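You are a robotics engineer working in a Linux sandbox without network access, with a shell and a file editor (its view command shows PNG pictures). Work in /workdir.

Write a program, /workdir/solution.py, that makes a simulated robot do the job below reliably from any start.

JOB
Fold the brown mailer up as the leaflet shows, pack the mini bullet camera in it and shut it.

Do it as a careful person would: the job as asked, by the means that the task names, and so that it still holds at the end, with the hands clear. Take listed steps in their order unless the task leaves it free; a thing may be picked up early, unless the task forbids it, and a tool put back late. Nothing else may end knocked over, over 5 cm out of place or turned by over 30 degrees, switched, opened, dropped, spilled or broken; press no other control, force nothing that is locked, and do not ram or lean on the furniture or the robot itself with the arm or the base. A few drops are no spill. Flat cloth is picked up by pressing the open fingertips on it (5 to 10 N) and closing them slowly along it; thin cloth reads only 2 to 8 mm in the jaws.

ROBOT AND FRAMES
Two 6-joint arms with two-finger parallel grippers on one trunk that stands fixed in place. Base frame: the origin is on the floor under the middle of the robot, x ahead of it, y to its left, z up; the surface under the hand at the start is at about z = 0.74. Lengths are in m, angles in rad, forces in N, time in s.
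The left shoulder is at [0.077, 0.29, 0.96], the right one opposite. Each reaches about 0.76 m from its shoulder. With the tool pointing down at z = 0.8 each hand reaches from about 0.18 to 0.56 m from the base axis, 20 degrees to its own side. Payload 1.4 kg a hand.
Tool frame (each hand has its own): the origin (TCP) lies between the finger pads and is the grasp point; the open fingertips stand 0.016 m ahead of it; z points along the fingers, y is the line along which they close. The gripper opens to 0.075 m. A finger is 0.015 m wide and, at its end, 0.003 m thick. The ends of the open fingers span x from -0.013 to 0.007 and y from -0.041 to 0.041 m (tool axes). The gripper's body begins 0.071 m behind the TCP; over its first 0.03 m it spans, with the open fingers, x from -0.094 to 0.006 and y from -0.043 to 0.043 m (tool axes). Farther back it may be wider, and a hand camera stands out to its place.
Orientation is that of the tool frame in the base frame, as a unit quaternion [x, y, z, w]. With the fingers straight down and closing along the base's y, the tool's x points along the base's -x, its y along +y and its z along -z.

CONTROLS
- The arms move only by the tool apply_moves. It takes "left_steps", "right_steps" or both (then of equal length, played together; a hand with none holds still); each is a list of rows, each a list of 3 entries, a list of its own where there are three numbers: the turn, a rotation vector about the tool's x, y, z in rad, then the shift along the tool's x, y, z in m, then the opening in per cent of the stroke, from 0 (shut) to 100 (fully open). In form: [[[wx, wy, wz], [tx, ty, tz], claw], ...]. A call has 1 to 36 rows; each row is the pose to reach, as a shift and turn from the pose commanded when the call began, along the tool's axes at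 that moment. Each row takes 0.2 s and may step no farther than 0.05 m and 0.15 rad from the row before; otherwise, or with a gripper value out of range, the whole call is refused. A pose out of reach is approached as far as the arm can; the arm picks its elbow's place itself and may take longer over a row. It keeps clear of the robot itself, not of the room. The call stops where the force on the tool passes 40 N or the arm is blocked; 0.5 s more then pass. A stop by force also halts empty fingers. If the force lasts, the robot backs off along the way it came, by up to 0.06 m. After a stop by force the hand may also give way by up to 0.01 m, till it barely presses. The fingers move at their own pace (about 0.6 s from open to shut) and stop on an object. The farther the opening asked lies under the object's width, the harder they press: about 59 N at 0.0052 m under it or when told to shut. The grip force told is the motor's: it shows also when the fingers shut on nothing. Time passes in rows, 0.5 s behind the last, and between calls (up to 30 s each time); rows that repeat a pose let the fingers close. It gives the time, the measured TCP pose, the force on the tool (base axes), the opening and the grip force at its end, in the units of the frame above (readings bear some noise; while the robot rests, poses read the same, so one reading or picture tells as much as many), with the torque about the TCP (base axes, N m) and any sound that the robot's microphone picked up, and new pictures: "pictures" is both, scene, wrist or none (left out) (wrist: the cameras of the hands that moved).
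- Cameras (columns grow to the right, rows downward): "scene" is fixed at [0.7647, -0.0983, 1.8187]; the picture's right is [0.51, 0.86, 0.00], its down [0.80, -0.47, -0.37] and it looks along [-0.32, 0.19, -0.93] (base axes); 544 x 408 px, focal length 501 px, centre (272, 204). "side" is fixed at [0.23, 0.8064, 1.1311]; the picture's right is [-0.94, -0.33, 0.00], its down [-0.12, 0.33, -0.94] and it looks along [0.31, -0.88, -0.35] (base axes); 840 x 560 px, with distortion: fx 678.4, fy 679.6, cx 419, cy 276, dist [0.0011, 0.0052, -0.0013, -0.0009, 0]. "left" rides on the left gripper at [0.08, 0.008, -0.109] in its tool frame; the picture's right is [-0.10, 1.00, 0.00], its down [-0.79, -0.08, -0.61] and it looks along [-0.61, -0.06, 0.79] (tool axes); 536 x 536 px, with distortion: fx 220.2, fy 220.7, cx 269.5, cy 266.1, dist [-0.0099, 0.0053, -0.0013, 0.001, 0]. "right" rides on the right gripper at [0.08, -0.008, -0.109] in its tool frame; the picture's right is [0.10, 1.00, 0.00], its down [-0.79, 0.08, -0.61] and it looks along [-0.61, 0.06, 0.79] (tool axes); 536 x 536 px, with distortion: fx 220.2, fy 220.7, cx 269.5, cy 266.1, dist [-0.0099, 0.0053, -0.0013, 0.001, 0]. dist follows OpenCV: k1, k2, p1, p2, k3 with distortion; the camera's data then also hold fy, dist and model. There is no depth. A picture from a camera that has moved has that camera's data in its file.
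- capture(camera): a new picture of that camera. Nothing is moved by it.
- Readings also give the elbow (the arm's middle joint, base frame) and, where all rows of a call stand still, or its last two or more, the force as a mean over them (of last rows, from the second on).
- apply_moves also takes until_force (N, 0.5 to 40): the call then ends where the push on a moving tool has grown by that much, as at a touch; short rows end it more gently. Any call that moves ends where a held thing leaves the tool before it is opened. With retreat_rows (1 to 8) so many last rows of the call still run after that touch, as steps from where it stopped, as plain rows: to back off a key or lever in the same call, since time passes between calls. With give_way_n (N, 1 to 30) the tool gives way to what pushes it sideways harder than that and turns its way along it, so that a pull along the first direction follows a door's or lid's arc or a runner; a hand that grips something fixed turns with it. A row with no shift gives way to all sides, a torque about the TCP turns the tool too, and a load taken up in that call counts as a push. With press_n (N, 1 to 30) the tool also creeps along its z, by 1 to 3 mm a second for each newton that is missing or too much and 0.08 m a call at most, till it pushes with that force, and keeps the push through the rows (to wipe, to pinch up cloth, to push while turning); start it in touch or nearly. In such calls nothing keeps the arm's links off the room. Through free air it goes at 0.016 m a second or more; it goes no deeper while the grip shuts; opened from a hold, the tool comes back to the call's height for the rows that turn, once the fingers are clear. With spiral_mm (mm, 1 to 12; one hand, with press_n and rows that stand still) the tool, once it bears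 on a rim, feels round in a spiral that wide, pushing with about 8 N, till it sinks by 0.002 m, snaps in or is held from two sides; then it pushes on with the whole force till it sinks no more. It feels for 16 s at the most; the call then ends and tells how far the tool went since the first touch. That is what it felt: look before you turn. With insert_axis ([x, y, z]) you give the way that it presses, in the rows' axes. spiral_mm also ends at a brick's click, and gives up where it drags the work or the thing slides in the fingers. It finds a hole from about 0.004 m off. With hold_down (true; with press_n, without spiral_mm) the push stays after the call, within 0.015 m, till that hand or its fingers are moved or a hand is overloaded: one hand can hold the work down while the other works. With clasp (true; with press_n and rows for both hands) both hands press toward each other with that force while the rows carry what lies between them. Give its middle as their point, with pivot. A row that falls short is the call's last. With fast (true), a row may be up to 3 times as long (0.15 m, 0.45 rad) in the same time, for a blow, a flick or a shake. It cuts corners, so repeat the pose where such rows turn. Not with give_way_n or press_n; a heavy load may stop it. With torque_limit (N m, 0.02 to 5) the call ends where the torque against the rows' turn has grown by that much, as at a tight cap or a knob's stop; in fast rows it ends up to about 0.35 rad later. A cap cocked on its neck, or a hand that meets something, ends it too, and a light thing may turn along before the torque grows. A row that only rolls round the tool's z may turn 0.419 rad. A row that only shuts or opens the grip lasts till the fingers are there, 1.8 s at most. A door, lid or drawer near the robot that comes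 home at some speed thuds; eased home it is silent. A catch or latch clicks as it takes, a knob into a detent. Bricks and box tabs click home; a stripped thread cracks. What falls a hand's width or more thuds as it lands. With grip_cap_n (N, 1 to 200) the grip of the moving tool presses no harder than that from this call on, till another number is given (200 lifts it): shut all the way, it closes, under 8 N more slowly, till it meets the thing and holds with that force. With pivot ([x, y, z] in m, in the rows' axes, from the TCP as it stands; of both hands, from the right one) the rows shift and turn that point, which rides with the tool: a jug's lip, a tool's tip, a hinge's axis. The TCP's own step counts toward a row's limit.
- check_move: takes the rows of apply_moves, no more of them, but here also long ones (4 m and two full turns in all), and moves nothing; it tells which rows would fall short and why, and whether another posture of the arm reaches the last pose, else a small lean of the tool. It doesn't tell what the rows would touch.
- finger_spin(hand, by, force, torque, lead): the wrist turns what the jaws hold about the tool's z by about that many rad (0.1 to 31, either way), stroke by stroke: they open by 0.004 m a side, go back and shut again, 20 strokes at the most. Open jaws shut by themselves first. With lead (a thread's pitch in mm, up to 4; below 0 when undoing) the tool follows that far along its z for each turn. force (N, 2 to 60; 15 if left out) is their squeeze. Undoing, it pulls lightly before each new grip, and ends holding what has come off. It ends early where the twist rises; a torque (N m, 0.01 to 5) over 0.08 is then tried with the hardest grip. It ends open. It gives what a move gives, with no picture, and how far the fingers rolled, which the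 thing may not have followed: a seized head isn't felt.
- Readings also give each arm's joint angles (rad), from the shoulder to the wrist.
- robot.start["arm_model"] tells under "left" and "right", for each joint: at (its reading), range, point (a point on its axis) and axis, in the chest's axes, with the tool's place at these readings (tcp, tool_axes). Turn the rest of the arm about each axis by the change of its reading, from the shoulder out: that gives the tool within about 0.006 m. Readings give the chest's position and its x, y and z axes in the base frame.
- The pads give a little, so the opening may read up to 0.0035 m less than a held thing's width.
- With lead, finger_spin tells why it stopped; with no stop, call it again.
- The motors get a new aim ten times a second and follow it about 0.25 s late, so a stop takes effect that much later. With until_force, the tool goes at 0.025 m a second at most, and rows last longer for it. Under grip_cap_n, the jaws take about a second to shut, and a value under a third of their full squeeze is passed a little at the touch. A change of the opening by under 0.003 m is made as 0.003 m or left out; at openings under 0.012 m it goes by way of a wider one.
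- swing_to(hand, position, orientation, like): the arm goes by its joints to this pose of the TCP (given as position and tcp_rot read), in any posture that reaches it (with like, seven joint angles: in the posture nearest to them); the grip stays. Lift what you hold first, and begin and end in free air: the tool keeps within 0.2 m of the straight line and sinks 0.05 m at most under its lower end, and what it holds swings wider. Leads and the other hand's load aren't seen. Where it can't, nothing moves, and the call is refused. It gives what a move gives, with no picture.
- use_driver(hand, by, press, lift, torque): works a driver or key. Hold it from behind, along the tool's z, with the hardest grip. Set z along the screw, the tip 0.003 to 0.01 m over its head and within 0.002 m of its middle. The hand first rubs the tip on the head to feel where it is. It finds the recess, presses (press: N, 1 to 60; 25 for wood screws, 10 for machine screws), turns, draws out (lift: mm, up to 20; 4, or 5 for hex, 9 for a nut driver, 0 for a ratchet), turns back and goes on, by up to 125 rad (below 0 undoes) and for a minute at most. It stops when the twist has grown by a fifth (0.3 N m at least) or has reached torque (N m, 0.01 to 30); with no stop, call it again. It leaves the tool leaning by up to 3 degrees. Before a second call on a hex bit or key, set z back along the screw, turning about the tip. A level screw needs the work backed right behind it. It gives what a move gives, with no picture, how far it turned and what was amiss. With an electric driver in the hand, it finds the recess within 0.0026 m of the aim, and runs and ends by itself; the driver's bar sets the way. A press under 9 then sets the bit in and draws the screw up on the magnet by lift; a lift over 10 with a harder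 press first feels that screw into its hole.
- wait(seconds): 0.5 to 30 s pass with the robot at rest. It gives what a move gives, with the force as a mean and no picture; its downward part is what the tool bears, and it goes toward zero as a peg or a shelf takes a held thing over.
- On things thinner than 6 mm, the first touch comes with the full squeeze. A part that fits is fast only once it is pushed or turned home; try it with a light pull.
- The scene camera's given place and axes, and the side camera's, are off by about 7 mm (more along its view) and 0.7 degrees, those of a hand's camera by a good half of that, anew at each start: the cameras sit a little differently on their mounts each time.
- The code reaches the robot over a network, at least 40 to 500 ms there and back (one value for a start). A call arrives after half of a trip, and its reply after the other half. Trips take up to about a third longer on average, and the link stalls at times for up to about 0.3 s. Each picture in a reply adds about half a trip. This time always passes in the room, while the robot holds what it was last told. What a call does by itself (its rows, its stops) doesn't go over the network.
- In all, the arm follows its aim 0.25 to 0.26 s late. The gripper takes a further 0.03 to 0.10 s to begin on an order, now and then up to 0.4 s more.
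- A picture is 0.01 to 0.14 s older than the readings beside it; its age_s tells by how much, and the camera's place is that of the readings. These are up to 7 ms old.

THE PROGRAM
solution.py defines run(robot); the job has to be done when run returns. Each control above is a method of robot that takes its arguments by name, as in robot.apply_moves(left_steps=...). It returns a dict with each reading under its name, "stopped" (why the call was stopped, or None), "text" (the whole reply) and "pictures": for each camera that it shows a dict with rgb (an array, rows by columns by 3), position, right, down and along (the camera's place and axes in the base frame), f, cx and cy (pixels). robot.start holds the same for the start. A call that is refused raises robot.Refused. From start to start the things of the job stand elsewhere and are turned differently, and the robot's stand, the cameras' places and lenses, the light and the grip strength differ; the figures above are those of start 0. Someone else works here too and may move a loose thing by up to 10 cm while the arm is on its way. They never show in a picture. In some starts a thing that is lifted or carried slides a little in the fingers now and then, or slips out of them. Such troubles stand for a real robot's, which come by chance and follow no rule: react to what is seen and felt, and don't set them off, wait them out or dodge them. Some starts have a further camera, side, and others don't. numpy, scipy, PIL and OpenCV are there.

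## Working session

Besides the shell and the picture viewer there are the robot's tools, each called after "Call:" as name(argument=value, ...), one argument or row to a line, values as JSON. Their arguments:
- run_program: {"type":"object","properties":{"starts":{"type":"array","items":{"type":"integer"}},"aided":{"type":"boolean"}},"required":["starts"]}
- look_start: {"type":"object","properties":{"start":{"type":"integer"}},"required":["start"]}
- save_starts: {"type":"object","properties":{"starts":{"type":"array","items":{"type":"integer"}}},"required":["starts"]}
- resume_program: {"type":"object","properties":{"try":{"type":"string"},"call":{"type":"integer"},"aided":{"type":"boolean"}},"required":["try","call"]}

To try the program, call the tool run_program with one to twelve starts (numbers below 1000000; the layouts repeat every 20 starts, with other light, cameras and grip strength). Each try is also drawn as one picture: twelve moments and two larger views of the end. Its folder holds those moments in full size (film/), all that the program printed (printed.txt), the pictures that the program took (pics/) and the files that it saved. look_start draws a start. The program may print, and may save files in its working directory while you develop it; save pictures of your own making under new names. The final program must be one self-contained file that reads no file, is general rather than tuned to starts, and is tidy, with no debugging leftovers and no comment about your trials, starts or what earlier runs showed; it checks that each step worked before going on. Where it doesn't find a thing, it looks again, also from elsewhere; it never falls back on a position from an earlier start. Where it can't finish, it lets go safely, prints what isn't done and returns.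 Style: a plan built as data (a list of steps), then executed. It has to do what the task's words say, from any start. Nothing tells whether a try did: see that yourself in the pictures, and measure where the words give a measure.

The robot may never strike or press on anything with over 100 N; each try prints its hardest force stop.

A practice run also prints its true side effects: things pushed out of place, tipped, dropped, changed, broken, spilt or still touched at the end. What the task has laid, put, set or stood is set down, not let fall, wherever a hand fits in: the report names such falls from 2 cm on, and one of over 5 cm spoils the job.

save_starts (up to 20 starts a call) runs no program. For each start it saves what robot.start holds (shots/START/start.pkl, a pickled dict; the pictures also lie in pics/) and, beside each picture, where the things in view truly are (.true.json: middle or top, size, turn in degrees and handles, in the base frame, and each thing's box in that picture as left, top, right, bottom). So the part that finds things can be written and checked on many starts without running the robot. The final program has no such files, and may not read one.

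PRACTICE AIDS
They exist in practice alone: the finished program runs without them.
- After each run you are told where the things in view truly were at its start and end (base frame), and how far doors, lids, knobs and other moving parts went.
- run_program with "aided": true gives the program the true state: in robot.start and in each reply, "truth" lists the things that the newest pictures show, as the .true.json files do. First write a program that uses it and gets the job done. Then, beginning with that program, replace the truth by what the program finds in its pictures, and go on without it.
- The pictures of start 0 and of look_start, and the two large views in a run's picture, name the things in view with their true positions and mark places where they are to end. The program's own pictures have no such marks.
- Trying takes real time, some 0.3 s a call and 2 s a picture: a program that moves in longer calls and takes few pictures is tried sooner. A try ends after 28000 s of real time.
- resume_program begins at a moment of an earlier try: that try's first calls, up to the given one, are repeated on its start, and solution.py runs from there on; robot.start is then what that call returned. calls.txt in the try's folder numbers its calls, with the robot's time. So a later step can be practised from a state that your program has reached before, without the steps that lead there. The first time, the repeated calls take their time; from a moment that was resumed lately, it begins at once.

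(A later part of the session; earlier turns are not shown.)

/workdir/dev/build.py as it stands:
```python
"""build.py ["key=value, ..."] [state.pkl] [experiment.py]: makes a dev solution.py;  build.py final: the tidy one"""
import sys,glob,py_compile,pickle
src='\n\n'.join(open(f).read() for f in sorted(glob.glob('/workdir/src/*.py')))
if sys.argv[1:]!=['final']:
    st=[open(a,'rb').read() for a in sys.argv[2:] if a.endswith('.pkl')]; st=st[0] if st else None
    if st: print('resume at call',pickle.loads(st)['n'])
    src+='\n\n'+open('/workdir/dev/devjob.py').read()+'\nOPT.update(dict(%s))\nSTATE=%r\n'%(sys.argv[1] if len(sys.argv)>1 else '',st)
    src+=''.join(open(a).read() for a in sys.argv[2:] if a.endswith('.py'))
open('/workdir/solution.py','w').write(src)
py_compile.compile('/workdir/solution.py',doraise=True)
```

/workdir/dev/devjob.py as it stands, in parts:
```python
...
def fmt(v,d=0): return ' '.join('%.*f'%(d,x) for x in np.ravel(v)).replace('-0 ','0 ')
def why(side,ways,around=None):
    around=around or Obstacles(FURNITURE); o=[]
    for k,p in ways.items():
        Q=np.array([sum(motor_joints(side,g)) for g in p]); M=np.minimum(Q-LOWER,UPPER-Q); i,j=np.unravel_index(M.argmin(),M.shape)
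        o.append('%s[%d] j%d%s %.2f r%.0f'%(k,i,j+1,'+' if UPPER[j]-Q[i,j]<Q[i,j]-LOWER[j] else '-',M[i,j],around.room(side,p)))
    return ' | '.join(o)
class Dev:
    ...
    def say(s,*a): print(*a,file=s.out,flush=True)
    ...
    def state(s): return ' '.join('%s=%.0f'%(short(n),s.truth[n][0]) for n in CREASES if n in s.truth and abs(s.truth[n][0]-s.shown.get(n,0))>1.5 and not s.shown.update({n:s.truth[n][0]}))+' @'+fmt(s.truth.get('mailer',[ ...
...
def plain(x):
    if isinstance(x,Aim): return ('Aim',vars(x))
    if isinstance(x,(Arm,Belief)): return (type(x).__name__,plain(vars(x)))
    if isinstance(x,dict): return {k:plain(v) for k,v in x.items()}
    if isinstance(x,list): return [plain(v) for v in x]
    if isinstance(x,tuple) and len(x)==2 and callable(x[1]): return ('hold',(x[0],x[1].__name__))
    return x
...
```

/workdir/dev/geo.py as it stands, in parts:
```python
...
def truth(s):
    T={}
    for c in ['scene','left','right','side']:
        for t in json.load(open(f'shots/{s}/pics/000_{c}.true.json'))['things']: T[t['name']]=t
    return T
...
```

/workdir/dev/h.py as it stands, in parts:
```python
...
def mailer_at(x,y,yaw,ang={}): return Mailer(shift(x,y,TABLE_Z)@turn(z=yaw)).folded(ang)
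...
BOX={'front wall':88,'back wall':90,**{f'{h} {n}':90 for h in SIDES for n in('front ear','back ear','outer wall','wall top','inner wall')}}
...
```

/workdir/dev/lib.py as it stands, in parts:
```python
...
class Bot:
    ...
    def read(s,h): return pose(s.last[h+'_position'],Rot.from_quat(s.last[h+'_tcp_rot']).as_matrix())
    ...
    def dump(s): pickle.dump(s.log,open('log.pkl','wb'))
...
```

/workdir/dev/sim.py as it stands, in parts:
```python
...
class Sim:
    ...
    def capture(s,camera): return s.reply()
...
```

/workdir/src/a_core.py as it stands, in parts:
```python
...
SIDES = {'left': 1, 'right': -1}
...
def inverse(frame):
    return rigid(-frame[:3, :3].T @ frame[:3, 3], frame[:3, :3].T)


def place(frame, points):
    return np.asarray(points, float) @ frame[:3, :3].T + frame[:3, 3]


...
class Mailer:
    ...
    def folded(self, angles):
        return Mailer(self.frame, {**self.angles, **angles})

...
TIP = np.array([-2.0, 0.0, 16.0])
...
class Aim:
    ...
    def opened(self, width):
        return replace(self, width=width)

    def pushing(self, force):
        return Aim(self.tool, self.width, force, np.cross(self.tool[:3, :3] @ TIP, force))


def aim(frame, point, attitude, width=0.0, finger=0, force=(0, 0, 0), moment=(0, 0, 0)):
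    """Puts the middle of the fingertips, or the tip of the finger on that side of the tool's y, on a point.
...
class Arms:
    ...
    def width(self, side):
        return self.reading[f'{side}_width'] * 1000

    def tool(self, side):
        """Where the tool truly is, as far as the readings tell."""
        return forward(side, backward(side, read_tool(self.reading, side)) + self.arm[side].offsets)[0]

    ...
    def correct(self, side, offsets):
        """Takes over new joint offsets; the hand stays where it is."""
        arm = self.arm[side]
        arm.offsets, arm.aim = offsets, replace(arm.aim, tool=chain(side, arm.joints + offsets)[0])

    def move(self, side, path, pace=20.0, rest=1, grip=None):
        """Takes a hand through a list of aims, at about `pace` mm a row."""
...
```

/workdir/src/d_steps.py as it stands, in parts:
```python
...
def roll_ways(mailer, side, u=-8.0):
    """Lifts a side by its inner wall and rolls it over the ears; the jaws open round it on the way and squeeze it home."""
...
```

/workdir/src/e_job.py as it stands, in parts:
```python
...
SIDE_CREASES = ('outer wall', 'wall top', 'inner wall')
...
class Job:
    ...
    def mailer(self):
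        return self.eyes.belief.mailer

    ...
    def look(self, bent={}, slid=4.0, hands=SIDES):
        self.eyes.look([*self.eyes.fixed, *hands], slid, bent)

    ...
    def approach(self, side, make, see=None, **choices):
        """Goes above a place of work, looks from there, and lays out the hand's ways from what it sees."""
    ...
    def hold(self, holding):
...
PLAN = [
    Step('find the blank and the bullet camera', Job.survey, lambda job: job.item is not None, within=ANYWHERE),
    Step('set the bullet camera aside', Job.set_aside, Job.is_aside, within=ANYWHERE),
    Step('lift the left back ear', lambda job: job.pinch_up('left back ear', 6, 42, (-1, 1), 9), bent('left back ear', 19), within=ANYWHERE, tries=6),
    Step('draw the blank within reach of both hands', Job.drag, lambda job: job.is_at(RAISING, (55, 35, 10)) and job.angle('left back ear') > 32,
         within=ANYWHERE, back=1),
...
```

Call:
resume_program(
  try="066_start2",
  call=333,
  aided=true,
)

```text
start 2: the program ran to its end; ended at 572 s after 150 calls; force stops 0; side effects: none; picture: runs/069_start2/film.png
truly, at the start (base frame, m): brown mailer middle [0.272, 0.145, 0.741], turned -101.0 degrees; mini bullet camera middle [0.378, -0.123, 0.761], turned -137.0 degrees; brown mailer inside top [0.276, 0.144, 0.743], turned -101.0 degrees; brown mailer left outer wall middle [0.295, 0.265, 0.741], turned to -0.0 degrees (shut 90.0, open 0.0); brown mailer left wall top middle [0.301, 0.297, 0.741], turned to 0.0 degrees (shut 90.0, open 0.0); brown mailer left back ear middle [0.373, 0.241, 0.741], turned to 0.0 degrees (shut 90.0, open 0.0); brown mailer left inner wall middle [0.307, 0.328, 0.741], turned to 0.0 degrees (shut 90.0, open 0.0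); brown mailer left front ear middle [0.213, 0.272, 0.741], turned to -0.0 degrees (shut 90.0, open 0.0); brown mailer back wall middle [0.354, 0.13, 0.741], turned to -0.0 degrees (shut 90.0, open 0.0); brown mailer front wall middle [0.191, 0.161, 0.741], turned to 0.0 degrees (shut 90.0, open 0.0); brown mailer left lid wing middle [0.453, 0.216, 0.741], turned to 0.0 degrees (shut 90.0, open 0.0); brown mailer lid middle [0.433, 0.114, 0.741], turned to -0.0 degrees (shut 90.0, open 0.0); brown mailer right back ear middle [0.331, 0.018, 0.741], turned to 0.0 degrees (shut 90.0, open 0.0); brown mailer right outer wall middle [0.249, 0.025, 0.741], turned to -0.0 degrees (shut 90.0, open 0.0); brown mailer right front ear middle [0.17, 0.049, 0.741], turned to -0.0 degrees (shut 90.0, open 0.0); brown mailer tuck flap middle [0.51, 0.1, 0.741], turned to -0.0 degrees (shut 90.0, open 0.0)
truly, at the end (base frame, m): brown mailer middle [0.418, -0.001, 0.741], turned -91.0 degrees; mini bullet camera middle [0.409, -0.41, 0.761], turned 180.0 degrees; brown mailer inside top [0.422, -0.001, 0.743], turned -91.0 degrees; brown mailer right inner wall middle [0.414, -0.187, 0.743], turned to 0.1 degrees (shut 90.0, open 0.0); brown mailer left wall top middle [0.421, 0.128, 0.79], turned to 54.7 degrees (shut 90.0, open 0.0); brown mailer right wall top middle [0.415, -0.155, 0.742], turned to 0.2 degrees (shut 90.0, open 0.0); brown mailer left inner wall middle [0.42, 0.099, 0.801], turned to 59.1 degrees (shut 90.0, open 0.0); brown mailer right front ear middle [0.383, -0.094, 0.771], turned to 80.6 degrees (shut 90.0, open 0.0); brown mailer right outer wall middle [0.415, -0.123, 0.742], turned to 0.7 degrees (shut 90.0, open 0.0); brown mailer right lid wing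 middle [0.513, -0.106, 0.844], turned to -1.0 degrees (shut 90.0, open 0.0); brown mailer left outer wall middle [0.42, 0.111, 0.764], turned to 51.3 degrees (shut 90.0, open 0.0); brown mailer left front ear middle [0.387, 0.093, 0.771], turned to 82.7 degrees (shut 90.0, open 0.0); brown mailer right back ear middle [0.459, -0.093, 0.776], turned to 85.9 degrees (shut 90.0, open 0.0); brown mailer left lid wing middle [0.517, 0.1, 0.844], turned to -0.8 degrees (shut 90.0, open 0.0); brown mailer left back ear middle [0.462, 0.09, 0.776], turned to 86.4 degrees (shut 90.0, open 0.0); brown mailer front wall middle [0.362, 0.001, 0.77], turned to 85.2 degrees (shut 90.0, open 0.0)
truly, parts that move: brown mailer left outer wall turns from 90 (shut) to 0 (open) degrees: -0 at the start, -0.2 to 90.4 on the way, 51.3 at the end; brown mailer left wall top turns from 90 (shut) to 0 (open) degrees: 0 at the start, 0 to 96.1 on the way, 54.7 at the end; brown mailer left back ear turns from 90 (shut) to 0 (open) degrees: 0 at the start, 0 to 90 on the way, 86.4 at the end; brown mailer left inner wall turns from 90 (shut) to 0 (open) degrees: 0 at the start, 0 to 111.3 on the way, 59.1 at the end; brown mailer left front ear turns from 90 (shut) to 0 (open) degrees: -0 at the start, -0 to 90 on the way, 82.7 at the end; brown mailer back wall turns from 90 (shut) to 0 (open) degrees: -0 at the start, -0 to 92.6 on the way, 67.9 at the end; brown mailer front wall turns from 90 (shut) to 0 (open) degrees: 0 at the start, 0 to 86.8 on the way, 85.2 at the end; brown mailer left lid wing turns from 90 (shut) to 0 (open) degrees: 0 at the start, -0.8 to 0 on the way, -0.8 at the end
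left ['roll the left side over its ears']
```

```bash
cd /workdir && cut -c1-200 runs/069_start2/dev.txt | sed -n 14,110p
```

```text
  L2 #399 ssl q0.98 0s |  @423 6 0 | d 7 -3 -1 lwt-3 
    #401 l tip -9 234 55 err -1 -1 -1 F -2 -1 1 w0 g42 |  @423 6 0
    #403 r tip 11 -107 19 err -15 -9 -13 F 1 1 2 w7 g2 | bw=90 rfe=79 rbe=81 row=8 @419 -2 -4 z755
    #405 l tip -10 233 14 err -2 -1 -2 F -3 -1 2 w0 g42 |  @419 -2 -4 z754
    #407 l tip -10 192 14 err -2 -2 -2 F 1 0 -1 w0 g42 |  @419 -1 -4 z754
    #409 r tip 6 -103 16 err -20 -11 -17 F -4 -3 20 w2 g54 | low=11 lwt=6 liw=5 row=1 @420 -1 -4
    #411 l tip -8 185 40 err 0 -1 -3 F 2 2 -3 w0 g41 | low=19 lwt=9 liw=8 @420 -1 -4
    #413 l tip -9 173 63 err -1 0 -2 F 2 2 -2 w0 g41 | low=31 @420 -1 -4
    #415 l tip -9 158 79 err -1 0 -1 F 4 2 -2 w0 g42 | low=41 @420 -1 -4
    #417 l tip -9 140 91 err -1 1 -1 F 4 1 -1 w0 g41 | low=53 @420 -1 -4
    #419 l tip -9 120 99 err -1 1 -0 F 3 1 -0 w0 g41 | lfe=85 lbe=88 low=65 @420 -1 -4
    #421 l tip -8 97 101 err 0 -1 0 F 3 0 -1 w0 g41 | lfe=88 low=79 lwt=7 liw=6 @420 -1 -4
    #423 l tip -8 82 98 err -1 -3 1 F 2 1 0 w10 g0 | lfe=90 lbe=90 low=90 @420 -1 -4
    #425 l tip -4 82 88 err -1 -1 1 F 0 2 2 w35 g0 | lwt=21 liw=13 @420 -1 -4
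    #427 l tip -2 79 76 err -2 -3 2 F -2 2 2 w56 g0 | lwt=42 @420 -1 -4
    #429 l tip -3 74 64 err -2 -2 1 F -2 1 3 w59 g0 | lwt=63 @420 -1 -4
    #431 l tip -4 73 50 err -2 0 -2 F -1 1 2 w56 g1 | fw=84 lwt=90 @420 -1 -4
    #433 r tip 13 -100 22 err -16 -8 -14 F -2 -3 4 w2 g54 | liw=11 rfe=81 rbe=84 @420 0 -3
    #435 l tip -2 74 40 err 2 1 0 F -4 2 4 w50 g1 | lwt=93 liw=31 @420 0 -3
    #437 l tip -2 74 28 err 3 2 0 F -1 1 3 w42 g0 | bw=86 lwt=95 liw=48 @420 1 -3
    #439 l tip -3 78 18 err 4 3 1 F -1 1 2 w33 g0 | liw=63 @420 1 -4
    #441 l tip -2 78 17 err 6 -1 5 F -1 0 3 w26 g1 | fw=85 liw=66 @421 2 -4
    #443 l tip -3 80 17 err 5 -7 7 F -5 5 5 w16 g16 | lwt=71 liw=101 @421 1 -4
    #445 l tip -3 82 17 err 5 -4 7 F -2 2 4 w9 g54 | lwt=69 liw=111 @421 0 -3
    #447 l tip -3 82 15 err 5 -4 5 F -1 1 2 w34 g0 | low=89 lwt=72 liw=94 @421 0 -3
    #449 l tip -46 87 68 err -1 1 -1 F 2 0 -1 w34 g0 | lfe=84 lbe=86 low=56 lwt=56 liw=60 rbe=86 @418 -1 -1
  L3 #453 sslr q0.95 2s |  @418 -1 -1 | d 6 -4 -1 lwt-6 liw+9 
END ['roll the left side over its ears']
    #455 l tip -44 96 67 err -2 1 -2 F 2 0 -0 w54 g0 |  @418 -1 -1
    #457 l tip -53 96 92 err -1 1 1 F 1 1 -1 w54 g0 | low=51 @418 -1 -1
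    #459 l tip -66 95 121 err -1 0 -0 F 0 -1 -0 w54 g0 |  @418 -1 -1
    #470 r tip 29 -86 30 err -3 -1 -3 F 2 1 -1 w30 g0 | bw=68 @418 -1 -1
    #472 r tip -8 -88 75 err 1 0 -2 F 2 1 -1 w30 g0 |  @418 -1 -1
```

```bash
cd /workdir && cut -c1-200 runs/069_start2/dev.txt | sed -n 1,14p; grep -n "def roll_side\|def roll" -A32 dev/d_steps_v1.py | sed -n 1,110p; grep -n "" runs/050_start0/printed.txt | cut -c1-170 | tail -42
```

```text
S12 #333 roll the left side over its ears
    #345 l tip 17 45 7 err 2 0 4 F 1 0 -1 w0 g42 | fw=87 bw=52 lfe=82 lbe=86 rfe=81 rbe=87 @423 5 0
    #347 l tip 15 59 96 err -1 -1 -3 F 3 0 -2 w0 g42 |  @423 5 0
  L0 #369 ssr q0.92 0s |  @423 5 0 | d 6 -3 -1  
    #371 r tip 46 -93 86 err -3 0 -2 F 6 2 -0 w36 g0 |  @423 5 0
    #373 r tip 51 -89 45 err -1 2 2 F 1 0 1 w36 g0 |  @423 5 0
    #375 r tip 50 -90 42 err -2 1 -2 F 1 0 6 w2 g54 |  @423 6 0
    #377 r tip 45 -91 41 err -1 1 -2 F 4 2 7 w2 g54 | bw=60 @423 6 0
    #379 r tip 39 -91 38 err -2 0 -3 F 3 2 9 w2 g54 | bw=68 @423 6 0
    #381 r tip 32 -92 35 err -3 0 -4 F 4 2 11 w2 g54 | bw=76 @423 6 0
    #383 r tip 25 -92 31 err -5 0 -5 F 2 0 14 w2 g54 | bw=85 @423 6 0
    #385 r tip 18 -95 25 err -7 -3 -8 F 1 1 16 w2 g54 | bw=93 rbe=85 @423 6 0
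  L1 #388 ssl q0.97 1s |  @423 6 0 | d 7 -3 -1  
  L2 #399 ssl q0.98 0s |  @423 6 0 | d 7 -3 -1 lwt-3 
185:def roll_ways(mailer, side, u=-8.0):
186-    """Lifts a side by its inner wall and rolls it over the ears; the jaws open round it on the way and squeeze it home."""
187-    s = SIDES[side]
188-    names = [f'{side} {part}' for part in ('outer wall', 'wall top', 'inner wall')]
189-    rest = [mailer.angles[name] for name in names]
190-
191-    def at(angles, out, lean, tilt, width, push):
192-        state = mailer.folded(dict(zip(names, np.maximum(angles, rest))))
193-        return bearing(state, names[2], out, -s * u, stance(-lean, -s * tilt, 0), push, width, -s)
194-
195-    keys = np.array(ROLL)
196-    path = [at(key[:3], *key[3:]) for key in keys]
197-    outward = s * mailer.frame[:3, 1]
198-    first = path[0]
199-    opened = Aim(path[-1].tool, 34)
200-    return {'above': [first.moved(*40 * outward + (0, 0, 40))], 'reach': [first.moved(*40 * outward), first],
201-            'sweep': path[1:-4], 'squeeze': path[-4:], 'open': [opened], 'leave': [opened.drawn_back(70)]}
202-
203-
204-ROLL = [  # the three creases; where the finger bears; lean, tilt, opening; push
205-    (12, 6, 6, 35, 5, 42, 0, 0), (24, 7, 7, 36, 8, 42, 0, 1), (36, 7, 7, 37, 11, 42, 0, 1), (48, 7, 7, 37, 14, 40, 0, 1),
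206-    (60, 7, 7, 37, 18, 38, 0, 1), (72, 7, 7, 36, 22, 36, 0, 1), (84, 7, 7, 35, 26, 34, 0, 1), (92, 10, 10, 34, 30, 32, 10, 2),
207-    (92, 28, 12, 35, 32, 32, 35, 2), (92, 46, 12, 36, 32, 30, 56, 2), (92, 64, 12, 37, 32, 28, 58, 2), (91, 82, 12, 38, 32, 24, 56, 2),
208-    (90, 92, 24, 40, 32, 18, 50, 2), (90, 92, 42, 44, 32, 12, 42, 2), (90, 92, 58, 49, 32, 6, 33, 2),
209-    (90, 90, 70, 51, 32, 2, 26, 2), (90, 90, 84, 50, 32, 0, 14, 0)]
210-
211-
212-def seat_ways(mailer, side, press):
213-    """Presses on a rolled side's inner edge, which drives its tabs into the floor's slots."""
214-    goal = aim(mailer.frame, (0, SIDES[side] * 85, 63), stance(-36, -5 * SIDES[side], -90 * SIDES[side]), force=(0, 0, -press))
215-    return {'above': [goal.moved(z=30)], 'land': [goal], 'leave': [goal.moved(), goal.moved(z=30).drawn_back(20)]}
216-
217-
--
423:    def roll(self, side):
424-        arms = self.arms
425-        ways = roll_ways(self.mailer, side)
426-        print(why(side, ways))
427-        view = (178, 8, (0, 90 * SIDES[side], 60), .3)
428-        arms.travel(side, *ways['above'], 80)
429-        arms.move(OTHER[side], self.held['tip'], pace=10)
430-        arms.move(side, ways['reach'], pace=15)
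431-        self.say(side, 'under', view)
432-        arms.move(OTHER[side], self.held['level'], pace=10)
433-        self.say(side, 'level', view)
434-        arms.move(side, ways['sweep'][:7], pace=10)
435-        arms.move(OTHER[side], self.held['ease'], pace=10)
436-        self.say(side, 'eased', view)
437-        for part in (ways['sweep'][7:10], ways['sweep'][10:], ways['squeeze'][:2], ways['squeeze'][2:]):
438-            arms.move(side, part, pace=10, grip=200)
439-            self.say(side, 'roll', view)
440-        arms.move(side, [arms.arm[side].aim.opened(0)], rest=3, grip=200)
441-        self.say(side, 'squeezed', view)
442-        arms.move(side, ways['open'], rest=2)
443-        arms.move(side, ways['leave'])
444-        self.say(side, 'free', view)
1:above[0] j3+ 0.89 r55 | reach[0] j3+ 0.97 r62 | shut[0] j3+ 0.97 r62 | rise[0] j3+ 0.94 r62 | tip[0] j3+ 0.89 r58 | level[0] j3+ 0.94 r62 | ease[0] j3+ 0.94 r62 | open[
2:shut | tip -5 89 21 err -1 0 -1 | F -2 0 1 w 9 g 59 | fw=88 bw=90 l=-1 lfe=90 lbe=90 low=90 lwt=95 liw=86 llw=-8 rfe=86 | box 421 10 -10
3:upright | tip -7 89 20 err -3 0 -2 | F -2 0 8 w 9 g 60 | fw=88 bw=90 l=-1 lfe=90 lbe=90 low=90 lwt=95 liw=86 llw=-8 rfe=86 | box 421 10 -10
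4:above[0] j5- 0.81 r67 | reach[0] j5- 0.81 r51 | sweep[7] j3+ 0.70 r57 | squeeze[0] j3+ 0.87 r54 | open[0] j3+ 1.01 r54 | leave[0] j3+ 0.98 r17
5:under | tip -11 -197 15 err -3 -1 -1 | F 2 -1 -1 w 0 g 45 | fw=88 bw=90 l=-1 lfe=90 lbe=90 low=90 lwt=94 liw=86 llw=-8 rfe=86 rbe=85 | box 421 11 -10
6:level | tip -10 -196 15 err -3 -1 -1 | F 1 -1 -2 w 0 g 46 | fw=88 bw=90 l=-1 lfe=90 lbe=90 low=90 lwt=94 liw=86 llw=-8 rfe=86 rbe=85 row=12 rwt=6 riw=5 | box 420 10 -10
7:eased | tip -9 -85 95 err -3 0 -2 | F 0 -2 2 w 10 g 0 | fw=88 bw=90 l=-1 lfe=90 lbe=90 low=90 lwt=94 liw=86 llw=-8 rfe=90 rbe=90 row=90 rwt=11 riw=9 | box 420 10 -10
8:roll | tip -5 -76 60 err -5 0 -4 | F -2 -3 3 w 59 g 0 | fw=88 bw=90 l=-1 lfe=90 lbe=90 low=90 lwt=94 liw=86 llw=-8 rfe=90 rbe=90 row=90 rwt=64 riw=12 | box 420 11 -10
9:roll | tip -3 -75 39 err 0 -1 -1 | F -1 -2 2 w 50 g 1 | fw=88 bw=90 l=-1 lfe=90 lbe=90 low=90 lwt=94 liw=86 llw=-8 rfe=89 rbe=89 row=89 rwt=98 riw=14 | box 420 11 -10
10:roll | tip -2 -83 25 err 4 -4 2 | F -1 -1 2 w 29 g 0 | fw=88 bw=90 l=-1 lfe=90 lbe=90 low=90 lwt=94 liw=86 llw=-8 rfe=89 rbe=89 row=89 rwt=98 riw=51 | box 420 11 -10
11:roll | tip -4 -86 24 err 4 2 7 | F -2 -5 5 w 17 g 32 | fw=88 bw=90 l=-1 lfe=90 lbe=90 low=90 lwt=94 liw=86 llw=-8 rfe=90 rbe=90 row=90 rwt=78 riw=89 | box 421 11 -10
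12:squeezed | tip -3 -90 24 err 5 -1 7 | F 0 -3 4 w 9 g 59 | fw=87 bw=90 l=-1 lfe=90 lbe=90 low=90 lwt=94 liw=86 llw=-8 rfe=90 rbe=90 row=90 rwt=75 riw=105 | box 421 12 -
13:free | tip -45 -88 73 err 0 1 -3 | F 2 2 -1 w 34 g 0 | fw=87 bw=89 l=-1 lfe=90 lbe=90 low=90 lwt=94 liw=86 llw=-8 rfe=90 rbe=90 row=90 rwt=78 riw=101 | box 421 12 -10
14:MARK both call 368
```

```bash
cd /workdir && cat >> dev/devjob.py <<'E'
def mark(j,D,i=99):
    pickle.dump(plain(dict(n=D.n,step=i,truth=D.truth,belief=j.eyes.belief,fixed=j.eyes.fixed,arm=j.arms.arm,job={k:v for k,v in vars(j).items() if k not in('arms','eyes') and not callable(v)})),open('state_%d_%d.pkl'%(i,D.n),'wb')); D.say('MARK',D.n)
def tell(job,D,side,tag,cam='side'):
    D.capture(camera=side if cam=='hand' else cam); A=job.arms; I=inverse(job.mailer.frame); T=I@A.tool(side); C=I@A.arm[side].aim.tool; r=A.reading
    D.say('    #%d %s'%(D.n,tag),'tip',fmt(place(T,TIP)),'err',fmt(place(T,TIP)-place(C,TIP)),'F',fmt(I[:3,:3]@r[side+'_contact_force']),'w%.1f g%.0f |'%(A.width(side),r[side+'_grip_force']),fmt([D.truth[f'{side} {n}'] for n in SIDE_CREASES],1),D.state())
E
cat > dev/y2.py <<'E'
def experiment(job,D):
    side,other,arms='left','right',job.arms
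    job.hold(PLAN[12].holding)
    ways = job.approach(side, partial(roll_ways, side=side))
    arms.move(other, job.held['tip'], pace=10)
    arms.move(side, ways['reach'], pace=15)
    arms.move(other, job.held['level'], pace=10)
    job.look({f'{side} {n}':a for n,a in zip(SIDE_CREASES,(11,6,6))},hands=[side]); arms.correct(side, np.radians(job.eyes.belief[f'{side} joints']))
    ways=roll_ways(job.mailer.folded({f'{side} {n}':0 for n in SIDE_CREASES}),side)
    arms.move(side, ways['sweep'][:11], pace=10); tell(job,D,side,'over')
    arms.move(other, job.held['ease'], pace=10)
    arms.move(side, ways['sweep'][11:]+ways['squeeze'][:3], pace=10, grip=200); tell(job,D,side,'down')
    mark(job,D)
    arms.move(side, ways['squeeze'][3:], pace=10)
    g=arms.arm[side].aim
    for cap in (5,8,12,20):
        arms.move(side,[g.opened(0)],pace=100,rest=6,grip=cap); tell(job,D,side,'cap%d'%cap)
    for cap in (8,4,2):
        arms.move(side,[g.opened(0)],pace=100,rest=6,grip=cap); tell(job,D,side,'cap%d'%cap)
    for w in (13,16,20,30):
        arms.move(side,[g.opened(w)],pace=100,rest=3,grip=200); tell(job,D,side,'w%d'%w)
E
python3 dev/build.py "oracle=True,first=99,last=15" runs/066_start2/state_13_333.pkl dev/y2.py
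```

```text
resume at call 333
```

Call:
resume_program(
  try="066_start2",
  call=333,
  aided=true,
)

```text
start 2: the program ran to its end; ended at 534 s after 64 calls; force stops 0; side effects: none; picture: runs/070_start2/film.png
truly, at the start (base frame, m): brown mailer middle [0.272, 0.145, 0.741], turned -101.0 degrees; mini bullet camera middle [0.378, -0.123, 0.761], turned -137.0 degrees; brown mailer inside top [0.276, 0.144, 0.743], turned -101.0 degrees; brown mailer left outer wall middle [0.295, 0.265, 0.741], turned to -0.0 degrees (shut 90.0, open 0.0); brown mailer left wall top middle [0.301, 0.297, 0.741], turned to 0.0 degrees (shut 90.0, open 0.0); brown mailer left back ear middle [0.373, 0.241, 0.741], turned to 0.0 degrees (shut 90.0, open 0.0); brown mailer left inner wall middle [0.307, 0.328, 0.741], turned to 0.0 degrees (shut 90.0, open 0.0); brown mailer left front ear middle [0.213, 0.272, 0.741], turned to -0.0 degrees (shut 90.0, open 0.0); brown mailer back wall middle [0.354, 0.13, 0.741], turned to -0.0 degrees (shut 90.0, open 0.0); brown mailer front wall middle [0.191, 0.161, 0.741], turned to 0.0 degrees (shut 90.0, open 0.0); brown mailer left lid wing middle [0.453, 0.216, 0.741], turned to 0.0 degrees (shut 90.0, open 0.0); brown mailer lid middle [0.433, 0.114, 0.741], turned to -0.0 degrees (shut 90.0, open 0.0); brown mailer right back ear middle [0.331, 0.018, 0.741], turned to 0.0 degrees (shut 90.0, open 0.0); brown mailer right outer wall middle [0.249, 0.025, 0.741], turned to -0.0 degrees (shut 90.0, open 0.0); brown mailer right front ear middle [0.17, 0.049, 0.741], turned to -0.0 degrees (shut 90.0, open 0.0); brown mailer tuck flap middle [0.51, 0.1, 0.741], turned to -0.0 degrees (shut 90.0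, open 0.0)
truly, at the end (base frame, m): brown mailer middle [0.414, 0.006, 0.741], turned -87.0 degrees; mini bullet camera middle [0.409, -0.41, 0.761], turned 180.0 degrees; brown mailer inside top [0.418, 0.006, 0.743], turned -87.0 degrees; brown mailer right inner wall middle [0.425, -0.18, 0.743], turned to 0.0 degrees (shut 90.0, open 0.0); brown mailer left wall top middle [0.407, 0.135, 0.791], turned to 33.0 degrees (shut 90.0, open 0.0); brown mailer left inner wall middle [0.408, 0.11, 0.805], turned to 72.4 degrees (shut 90.0, open 0.0); brown mailer right wall top middle [0.423, -0.149, 0.742], turned to -0.0 degrees (shut 90.0, open 0.0); brown mailer left outer wall middle [0.408, 0.117, 0.764], turned to 51.7 degrees (shut 90.0, open 0.0); brown mailer right front ear middle [0.386, -0.089, 0.771], turned to 81.0 degrees (shut 90.0, open 0.0); brown mailer left lid wing middle [0.505, 0.115, 0.844], turned to -1.3 degrees (shut 90.0, open 0.0); brown mailer left front ear middle [0.376, 0.097, 0.771], turned to 82.2 degrees (shut 90.0, open 0.0); brown mailer right outer wall middle [0.421, -0.116, 0.742], turned to 0.8 degrees (shut 90.0, open 0.0); brown mailer right lid wing middle [0.517, -0.092, 0.844], turned to 0.1 degrees (shut 90.0, open 0.0); brown mailer left back ear middle [0.451, 0.1, 0.776], turned to 86.4 degrees (shut 90.0, open 0.0); brown mailer right back ear middle [0.462, -0.083, 0.776], turned to 85.9 degrees (shut 90.0, open 0.0); brown mailer front wall middle [0.357, 0.003, 0.77], turned to 84.4 degrees (shut 90.0, open 0.0)
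truly, parts that move: brown mailer left outer wall turns from 90 (shut) to 0 (open) degrees: -0 at the start, -0 to 90.5 on the way, 51.7 at the end; brown mailer left wall top turns from 90 (shut) to 0 (open) degrees: 0 at the start, 0 to 58.5 on the way, 33 at the end; brown mailer left back ear turns from 90 (shut) to 0 (open) degrees: 0 at the start, 0 to 90.1 on the way, 86.4 at the end; brown mailer left inner wall turns from 90 (shut) to 0 (open) degrees: 0 at the start, 0 to 132.3 on the way, 72.4 at the end; brown mailer left front ear turns from 90 (shut) to 0 (open) degrees: -0 at the start, -0 to 90.1 on the way, 82.2 at the end; brown mailer back wall turns from 90 (shut) to 0 (open) degrees: -0 at the start, -0 to 92.5 on the way, 67.9 at the end; brown mailer front wall turns from 90 (shut) to 0 (open) degrees: 0 at the start, 0 to 86.8 on the way, 84.4 at the end; brown mailer left lid wing turns from 90 (shut) to 0 (open) degrees: 0 at the start, -3.5 to 0 on the way, -1.3 at the end
left []
```

```bash
cd /workdir && cut -c1-200 runs/070_start2/dev.txt
```

```text
  L0 #342 ssr q0.92 0s | fw=87 bw=52 lfe=82 lbe=86 rfe=81 rbe=87 @423 5 0 | d 6 -3 -1  
  L1 #349 ssl q0.97 1s | bw=92 rbe=85 @424 6 -1 | d 6 -3 -0  
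  L2 #353 ssl q0.98 0s |  @424 6 -1 | d 6 -3 -0 lwt-3 
  L3 #360 ssl q0.97 1s | low=11 lwt=6 liw=5 @423 6 -1 | d 7 -5 -0 liw+4 
    #362 over tip -2 74 52 err 0 1 -0 F -1 2 4 w56.7 g1 | 90.4 14.7 86.2 fw=84 lfe=90 lbe=90 low=90 lwt=15 liw=86 llw=-4 @423 5 0
    #365 down tip -6 83 14 err 2 4 2 F 0 -1 3 w27.3 g0 | 90.4 26.5 132.3 bw=85 lwt=26 liw=132 @423 6 -1
MARK 365
   stop #366: stopped in row 2 (left hand): the held thing left the tool; the commanded pose is now the measured o
    #370 cap5 tip -5 89 13 err 3 3 3 F 0 1 4 w8.6 g39 | 90.5 57.3 122.1 lwt=57 liw=122 @424 5 -2
    #372 cap8 tip -5 89 13 err 3 3 3 F 0 1 4 w8.6 g39 | 90.5 57.7 121.7  @424 5 -2
    #374 cap12 tip -5 89 13 err 3 3 3 F 0 2 5 w8.6 g39 | 90.5 57.9 121.5  @424 5 -2
    #376 cap20 tip -5 89 13 err 3 3 3 F -1 1 6 w8.6 g38 | 90.5 58.1 121.3  @424 5 -2
    #378 cap8 tip -5 89 13 err 3 3 3 F 0 1 5 w8.6 g39 | 90.5 58.3 121.2  @424 5 -2
    #380 cap4 tip -5 89 13 err 3 3 3 F 0 1 5 w8.6 g38 | 90.5 58.4 121.1  @424 5 -2
    #382 cap2 tip -5 89 13 err 3 3 3 F 0 1 5 w8.6 g39 | 90.5 58.5 121.0  @424 5 -2
    #384 w13 tip -5 88 13 err 3 1 3 F -1 0 3 w12.8 g1 | 90.3 55.9 119.8 liw=120 @424 5 -2
    #386 w16 tip -5 86 12 err 3 0 3 F 0 0 3 w16.0 g1 | 90.1 52.9 119.4 lwt=53 @424 5 -2
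    #388 w20 tip -5 85 12 err 3 -1 3 F 0 -1 2 w19.9 g0 | 89.8 50.4 118.3 lwt=50 @424 5 -2
    #390 w30 tip -5 85 12 err 3 -1 2 F 0 -1 2 w30.0 g0 | 89.3 48.2 114.9 lwt=48 liw=115 @424 5 -2
END []
```

```bash
cd /workdir
python3 - <<'E'
s=open('src/d_steps.py').read()
a=s.index("    (12, 6, 6, 35, 5, 42, 0, 0)"); b=s.index("    (90, 92, 24, 40")
s=s[:a]+"""    (12, 6, 6, 35, 5, 42, 0, 0), (24, 7, 7, 32, 8, 42, 0, 1), (36, 7, 6, 29, 11, 42, 0, 1), (48, 6, 5, 26, 14, 40, 0, 1),
    (60, 6, 5, 23, 18, 38, 0, 1), (72, 6, 4, 20, 22, 36, 0, 1), (84, 6, 4, 17, 26, 34, 0, 1), (92, 10, 7, 15, 30, 32, 10, 2),
    (92, 28, 10, 16, 32, 32, 24, 3), (92, 46, 10, 21, 32, 30, 40, 3), (92, 64, 10, 28, 32, 28, 50, 2), (91, 82, 12, 35, 32, 24, 54, 2),
"""+s[b:]
open('src/d_steps.py','w').write(s)
E
cat > dev/y2.py <<'E'
def experiment(job,D):
    side,other,arms='left','right',job.arms
    job.hold(PLAN[12].holding)
    ways = job.approach(side, partial(roll_ways, side=side))
    arms.move(other, job.held['tip'], pace=10)
    arms.move(side, ways['reach'], pace=15)
    arms.move(other, job.held['level'], pace=10)
    arms.move(side, ways['sweep'][:7], pace=10); tell(job,D,side,'up')
    arms.move(side, ways['sweep'][7:9], pace=10); tell(job,D,side,'over')
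    arms.move(other, job.held['ease'], pace=10)
    arms.move(side, ways['sweep'][9:], pace=10); tell(job,D,side,'flat')
    arms.move(side, ways['squeeze'][:3], pace=10, grip=200); tell(job,D,side,'down')
    mark(job,D)
    g=ways['squeeze'][-1]
    for w in (18,13,10,9,8,7):
        arms.move(side,[g.opened(w)],pace=100,rest=3); tell(job,D,side,'w%d'%w)
    for f in (10,20):
        arms.move(side,[g.opened(7).pushing(np.array([0,0,-f]))],pace=100,rest=3); tell(job,D,side,'push%d'%f)
    for w in (13,20,30):
        arms.move(side,[g.opened(w)],pace=100,rest=3,grip=200); tell(job,D,side,'w%d'%w)
E
python3 dev/build.py "oracle=True,first=99,last=15" runs/066_start2/state_13_333.pkl dev/y2.py
```

```text
resume at call 333
```

Call:
resume_program(
  try="066_start2",
  call=333,
  aided=true,
)

```text
start 2: the program ran to its end; ended at 525 s after 61 calls; force stops 0; side effects: none; picture: runs/071_start2/film.png
truly, at the start (base frame, m): brown mailer middle [0.272, 0.145, 0.741], turned -101.0 degrees; mini bullet camera middle [0.378, -0.123, 0.761], turned -137.0 degrees; brown mailer inside top [0.276, 0.144, 0.743], turned -101.0 degrees; brown mailer left outer wall middle [0.295, 0.265, 0.741], turned to -0.0 degrees (shut 90.0, open 0.0); brown mailer left wall top middle [0.301, 0.297, 0.741], turned to 0.0 degrees (shut 90.0, open 0.0); brown mailer left back ear middle [0.373, 0.241, 0.741], turned to 0.0 degrees (shut 90.0, open 0.0); brown mailer left inner wall middle [0.307, 0.328, 0.741], turned to 0.0 degrees (shut 90.0, open 0.0); brown mailer left front ear middle [0.213, 0.272, 0.741], turned to -0.0 degrees (shut 90.0, open 0.0); brown mailer back wall middle [0.354, 0.13, 0.741], turned to -0.0 degrees (shut 90.0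, open 0.0); brown mailer front wall middle [0.191, 0.161, 0.741], turned to 0.0 degrees (shut 90.0, open 0.0); brown mailer left lid wing middle [0.453, 0.216, 0.741], turned to 0.0 degrees (shut 90.0, open 0.0); brown mailer lid middle [0.433, 0.114, 0.741], turned to -0.0 degrees (shut 90.0, open 0.0); brown mailer right back ear middle [0.331, 0.018, 0.741], turned to 0.0 degrees (shut 90.0, open 0.0); brown mailer right outer wall middle [0.249, 0.025, 0.741], turned to -0.0 degrees (shut 90.0, open 0.0); brown mailer right front ear middle [0.17, 0.049, 0.741], turned to -0.0 degrees (shut 90.0, open 0.0); brown mailer tuck flap middle [0.51, 0.1, 0.741], turned to -0.0 degrees (shut 90.0, open 0.0)
truly, at the end (base frame, m): brown mailer middle [0.407, -0.015, 0.741], turned -85.0 degrees; mini bullet camera middle [0.409, -0.41, 0.761], turned 180.0 degrees; brown mailer inside top [0.411, -0.015, 0.743], turned -85.0 degrees; brown mailer left inner wall middle [0.393, 0.135, 0.815], turned to 1.3 degrees (shut 90.0, open 0.0); brown mailer right inner wall middle [0.425, -0.201, 0.742], turned to 0.0 degrees (shut 90.0, open 0.0); brown mailer right wall top middle [0.422, -0.17, 0.742], turned to -0.0 degrees (shut 90.0, open 0.0); brown mailer right front ear middle [0.382, -0.114, 0.771], turned to 75.6 degrees (shut 90.0, open 0.0); brown mailer left wall top middle [0.394, 0.116, 0.789], turned to 1.3 degrees (shut 90.0, open 0.0); brown mailer right outer wall middle [0.419, -0.137, 0.742], turned to 0.5 degrees (shut 90.0, open 0.0); brown mailer right lid wing middle [0.517, -0.109, 0.842], turned to -1.0 degrees (shut 90.0, open 0.0); brown mailer right back ear middle [0.459, -0.102, 0.776], turned to 87.1 degrees (shut 90.0, open 0.0); brown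 mailer left outer wall middle [0.396, 0.096, 0.764], turned to 50.6 degrees (shut 90.0, open 0.0); brown mailer left lid wing middle [0.497, 0.097, 0.842], turned to -1.3 degrees (shut 90.0, open 0.0); brown mailer left front ear middle [0.365, 0.074, 0.771], turned to 81.7 degrees (shut 90.0, open 0.0); brown mailer left back ear middle [0.442, 0.08, 0.776], turned to 86.4 degrees (shut 90.0, open 0.0); brown mailer front wall middle [0.35, -0.021, 0.77], turned to 84.2 degrees (shut 90.0, open 0.0)
truly, parts that move: brown mailer left outer wall turns from 90 (shut) to 0 (open) degrees: -0 at the start, -0 to 91.1 on the way, 50.6 at the end; brown mailer left wall top turns from 90 (shut) to 0 (open) degrees: 0 at the start, 0 to 13.5 on the way, 1.3 at the end; brown mailer left back ear turns from 90 (shut) to 0 (open) degrees: 0 at the start, 0 to 103 on the way, 86.4 at the end; brown mailer left inner wall turns from 90 (shut) to 0 (open) degrees: 0 at the start, 0 to 9.2 on the way, 1.3 at the end; brown mailer left front ear turns from 90 (shut) to 0 (open) degrees: -0 at the start, -0 to 97.1 on the way, 81.7 at the end; brown mailer back wall turns from 90 (shut) to 0 (open) degrees: -0 at the start, -0 to 92.4 on the way, 65.9 at the end; brown mailer front wall turns from 90 (shut) to 0 (open) degrees: 0 at the start, 0 to 86.8 on the way, 84.2 at the end; brown mailer left lid wing turns from 90 (shut) to 0 (open) degrees: 0 at the start, -7.5 to 0 on the way, -1.3 at the end
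left []
```

```bash
cd /workdir && cut -c1-200 runs/071_start2/dev.txt
```

```text
  L0 #342 ssr q0.92 0s | fw=87 bw=52 lfe=82 lbe=86 rfe=81 rbe=87 @422 5 0 | d 7 -3 -1  
  L1 #349 ssl q0.97 1s | bw=92 @423 6 0 | d 7 -4 -1  
  L2 #353 ssl q0.98 0s |  @423 6 0 | d 7 -4 -1 lwt-3 
    #359 up tip -8 94 80 err -1 0 1 F 0 2 0 w9.7 g0 | 87.6 6.4 4.9 lfe=89 lbe=89 low=88 lwt=6 liw=5 llw=-6 @416 2 1
    #361 over tip -6 102 65 err -3 14 -6 F -4 6 6 w39.9 g0 | 90.5 11.3 4.3 low=90 lwt=11 llw=-8 @414 1 2
    #364 flat tip -7 99 30 err -3 27 -9 F -2 4 2 w50.0 g0 | 90.5 4.3 3.7 bw=86 lfe=92 lbe=93 lwt=4 llw=-1 rbe=93 @410 -13 5
    #366 down tip -10 107 14 err -2 28 2 F -4 6 6 w25.2 g0 | 90.8 10.3 3.3 lfe=94 lbe=98 lwt=10 liw=3 @410 -14 5
MARK 366
    #368 w18 tip -9 103 13 err -1 17 3 F -4 6 6 w17.8 g0 | 90.8 10.5 4.9 liw=5 @410 -14 6
    #370 w13 tip -9 102 13 err -1 15 3 F -2 4 3 w12.8 g0 | 90.7 9.2 6.4 lbe=96 @410 -14 6
    #372 w10 tip -9 100 11 err -1 13 1 F -3 4 4 w9.7 g0 | 90.7 12.9 9.1 lwt=13 liw=9 @410 -14 6
    #374 w9 tip -9 100 11 err -1 13 1 F -2 3 4 w9.7 g0 | 90.7 13.1 9.2  @410 -14 6
    #376 w8 tip -9 99 11 err -1 13 1 F -2 4 3 w9.7 g0 | 90.7 13.2 9.2  @410 -14 6
    #378 w7 tip -9 99 11 err -1 13 1 F -3 4 3 w6.7 g0 | 90.8 12.5 8.7  @410 -15 6
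    #380 push10 tip -14 102 4 err -6 16 -6 F 1 3 12 w6.7 g0 | 90.8 13.5 9.1  @410 -15 6
    #382 push20 tip -17 105 3 err -9 18 -7 F 1 2 21 w6.7 g0 | 90.8 13.5 9.1  @410 -15 6
    #384 w13 tip -13 103 5 err -5 17 -5 F -3 3 2 w13.2 g0 | 90.6 11.2 8.8 lfe=92 lbe=93 lwt=11 @410 -15 6
    #386 w20 tip -13 107 6 err -5 20 -4 F -3 4 4 w19.7 g0 | 90.6 10.1 8.4  @410 -15 6
    #388 w30 tip -13 111 6 err -5 24 -4 F -3 5 6 w29.4 g0 | 90.8 10.8 4.1 fw=84 lfe=94 lbe=97 liw=4 @410 -16 6
END []
```

```bash
cd /workdir && python3 - <<'E'
s=open('src/d_steps.py').read()
a=s.index("    (12, 6, 6, 35, 5, 42, 0, 0)"); b=s.index("\n\n\ndef seat_ways")
s=s[:a]+"""    (12, 6, 6, 35, 5, 42, 0, 0), (24, 7, 7, 34, 8, 42, 0, 1), (36, 7, 6, 32, 11, 42, 0, 1), (48, 6, 5, 30, 14, 40, 0, 1),
    (60, 6, 5, 28, 18, 37, 0, 1), (72, 6, 4, 25, 22, 33, 0, 1), (84, 6, 4, 22, 26, 28, 0, 2), (92, 12, 7, 20, 30, 22, 10, 3),
    (92, 30, 10, 24, 32, 16, 30, 3), (92, 48, 10, 35, 32, 13, 52, 2), (92, 64, 10, 38, 32, 12, 58, 2), (91, 82, 12, 39, 32, 11, 58, 2),
    (90, 92, 24, 41, 32, 9, 52, 2), (90, 92, 42, 45, 32, 6, 44, 2), (90, 92, 58, 49, 32, 3, 34, 2),
    (90, 90, 70, 51, 32, 1, 26, 2), (90, 90, 84, 50, 32, 0, 14, 0)]"""+s[b:]
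open('src/d_steps.py','w').write(s)
E
cat > /tmp/t.py <<'E'
exec(open('/workdir/dev/h.py').read())
m=mailer_at(425,10,-2,{**BOX,**{f'{h} {n}':0 for h in SIDES for n in SIDE_CREASES}})
w=roll_ways(m,'left'); I=inverse(m.frame)
for g in w['reach']+w['sweep']+w['squeeze']:
    print(fmt(place(I@g.tool,TIP+(0,-g.width/2,0))),'|',fmt(place(I@g.tool,TIP+(0,g.width/2,0))),'|',g.width)
print(why('left',w)); print(why('right',roll_ways(m,'right')))
E
python3 /tmp/t.py
python3 - <<'E'
s=open('/workdir/dev/y2.py').read()
s=s.replace("""    arms.move(side, ways['sweep'][:7]""","""    job.look({f'{side} {n}':a for n,a in zip(SIDE_CREASES,(11,6,6))},hands=[side]); arms.correct(side, np.radians(job.eyes.belief[f'{side} joints']))
    ways=roll_ways(job.mailer.folded({f'{side} {n}':0 for n in SIDE_CREASES}),side)
    arms.move(side, ways['sweep'][:7]""")
open('/workdir/dev/y2.py','w').write(s)
E
python3 dev/build.py "oracle=True,first=99,last=15" runs/066_start2/state_13_333.pkl dev/y2.py
```

```text
-8 235 16 | -8 235 16 | 0
-8 195 16 | -8 195 16 | 0
-8 185 41 | -8 185 41 | 0
-8 171 60 | -8 171 60 | 0
-8 156 73 | -8 156 73 | 0
-8 139 83 | -8 139 83 | 0
-8 121 87 | -8 121 87 | 0
-8 102 88 | -8 102 88 | 0
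-8 87 86 | -6 96 83 | 10
-8 76 87 | -4 105 80 | 30
-8 59 86 | -2 109 76 | 52
-8 50 76 | -2 106 66 | 58
-8 46 62 | -2 103 52 | 58
-8 48 45 | -4 99 39 | 52
-8 51 31 | -6 95 27 | 44
-8 59 18 | -7 93 17 | 34
-8 67 12 | -8 93 12 | 26
-8 80 10 | -8 94 10 | 14
above[0] j4+ 0.71 r95 | reach[1] j5- 0.80 r55 | sweep[0] j5- 0.78 r81 | squeeze[0] j3+ 0.93 r53 | open[0] j3+ 0.95 r53 | leave[0] j3+ 0.87 r48
above[0] j5- 0.80 r95 | reach[0] j5- 0.80 r55 | sweep[0] j5- 0.79 r81 | squeeze[0] j3+ 0.98 r53 | open[0] j3+ 1.01 r53 | leave[0] j3+ 0.94 r42
resume at call 333
```

Call:
resume_program(
  try="066_start2",
  call=333,
  aided=true,
)

```text
start 2: the program ran to its end; ended at 532 s after 69 calls; force stops 0; side effects: none; picture: runs/072_start2/film.png
truly, at the start (base frame, m): brown mailer middle [0.272, 0.145, 0.741], turned -101.0 degrees; mini bullet camera middle [0.378, -0.123, 0.761], turned -137.0 degrees; brown mailer inside top [0.276, 0.144, 0.743], turned -101.0 degrees; brown mailer left outer wall middle [0.295, 0.265, 0.741], turned to -0.0 degrees (shut 90.0, open 0.0); brown mailer left wall top middle [0.301, 0.297, 0.741], turned to 0.0 degrees (shut 90.0, open 0.0); brown mailer left back ear middle [0.373, 0.241, 0.741], turned to 0.0 degrees (shut 90.0, open 0.0); brown mailer left inner wall middle [0.307, 0.328, 0.741], turned to 0.0 degrees (shut 90.0, open 0.0); brown mailer left front ear middle [0.213, 0.272, 0.741], turned to -0.0 degrees (shut 90.0, open 0.0); brown mailer back wall middle [0.354, 0.13, 0.741], turned to -0.0 degrees (shut 90.0, open 0.0); brown mailer front wall middle [0.191, 0.161, 0.741], turned to 0.0 degrees (shut 90.0, open 0.0); brown mailer left lid wing middle [0.453, 0.216, 0.741], turned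 to 0.0 degrees (shut 90.0, open 0.0); brown mailer lid middle [0.433, 0.114, 0.741], turned to -0.0 degrees (shut 90.0, open 0.0); brown mailer right back ear middle [0.331, 0.018, 0.741], turned to 0.0 degrees (shut 90.0, open 0.0); brown mailer right outer wall middle [0.249, 0.025, 0.741], turned to -0.0 degrees (shut 90.0, open 0.0); brown mailer right front ear middle [0.17, 0.049, 0.741], turned to -0.0 degrees (shut 90.0, open 0.0); brown mailer tuck flap middle [0.51, 0.1, 0.741], turned to -0.0 degrees (shut 90.0, open 0.0)
truly, at the end (base frame, m): brown mailer middle [0.422, 0.002, 0.741], turned -90.0 degrees; mini bullet camera middle [0.409, -0.41, 0.761], turned 180.0 degrees; brown mailer inside top [0.426, 0.002, 0.743], turned -90.0 degrees; brown mailer right inner wall middle [0.42, -0.184, 0.742], turned to 0.0 degrees (shut 90.0, open 0.0); brown mailer right wall top middle [0.421, -0.153, 0.742], turned to -0.0 degrees (shut 90.0, open 0.0); brown mailer right lid wing middle [0.478, -0.101, 0.853], turned to 0.1 degrees (shut 90.0, open 0.0); brown mailer left lid wing middle [0.48, 0.105, 0.852], turned to -1.3 degrees (shut 90.0, open 0.0); brown mailer left wall top middle [0.422, 0.092, 0.8], turned to 79.5 degrees (shut 90.0, open 0.0); brown mailer right front ear middle [0.389, -0.091, 0.77], turned to 81.0 degrees (shut 90.0, open 0.0); brown mailer right outer wall middle [0.421, -0.12, 0.742], turned to 0.1 degrees (shut 90.0, open 0.0); brown mailer left front ear middle [0.391, 0.093, 0.77], turned to 89.5 degrees (shut 90.0, open 0.0); brown mailer left outer wall middle [0.422, 0.096, 0.771], turned to 89.6 degrees (shut 90.0, open 0.0); brown mailer left inner wall middle [0.422, 0.089, 0.772], turned to 99.7 degrees (shut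 90.0, open 0.0); brown mailer right back ear middle [0.452, -0.09, 0.769], turned to 85.7 degrees (shut 90.0, open 0.0); brown mailer left back ear middle [0.453, 0.092, 0.769], turned to 89.5 degrees (shut 90.0, open 0.0); brown mailer tuck flap middle [0.481, 0.002, 0.93], turned to -0.0 degrees (shut 90.0, open 0.0)
truly, parts that move: brown mailer left outer wall turns from 90 (shut) to 0 (open) degrees: -0 at the start, -0 to 90.5 on the way, 89.6 at the end; brown mailer left wall top turns from 90 (shut) to 0 (open) degrees: 0 at the start, 0 to 92.7 on the way, 79.5 at the end; brown mailer left back ear turns from 90 (shut) to 0 (open) degrees: 0 at the start, 0 to 90.9 on the way, 89.5 at the end; brown mailer left inner wall turns from 90 (shut) to 0 (open) degrees: 0 at the start, 0 to 101.5 on the way, 99.7 at the end; brown mailer left front ear turns from 90 (shut) to 0 (open) degrees: -0 at the start, -0 to 90.5 on the way, 89.5 at the end; brown mailer back wall turns from 90 (shut) to 0 (open) degrees: -0 at the start, -0 to 92.5 on the way, 89.2 at the end; brown mailer front wall turns from 90 (shut) to 0 (open) degrees: 0 at the start, 0 to 87.9 on the way, 87.9 at the end; brown mailer left lid wing turns from 90 (shut) to 0 (open) degrees: 0 at the start, -6.4 to 0 on the way, -1.3 at the end
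left []
```

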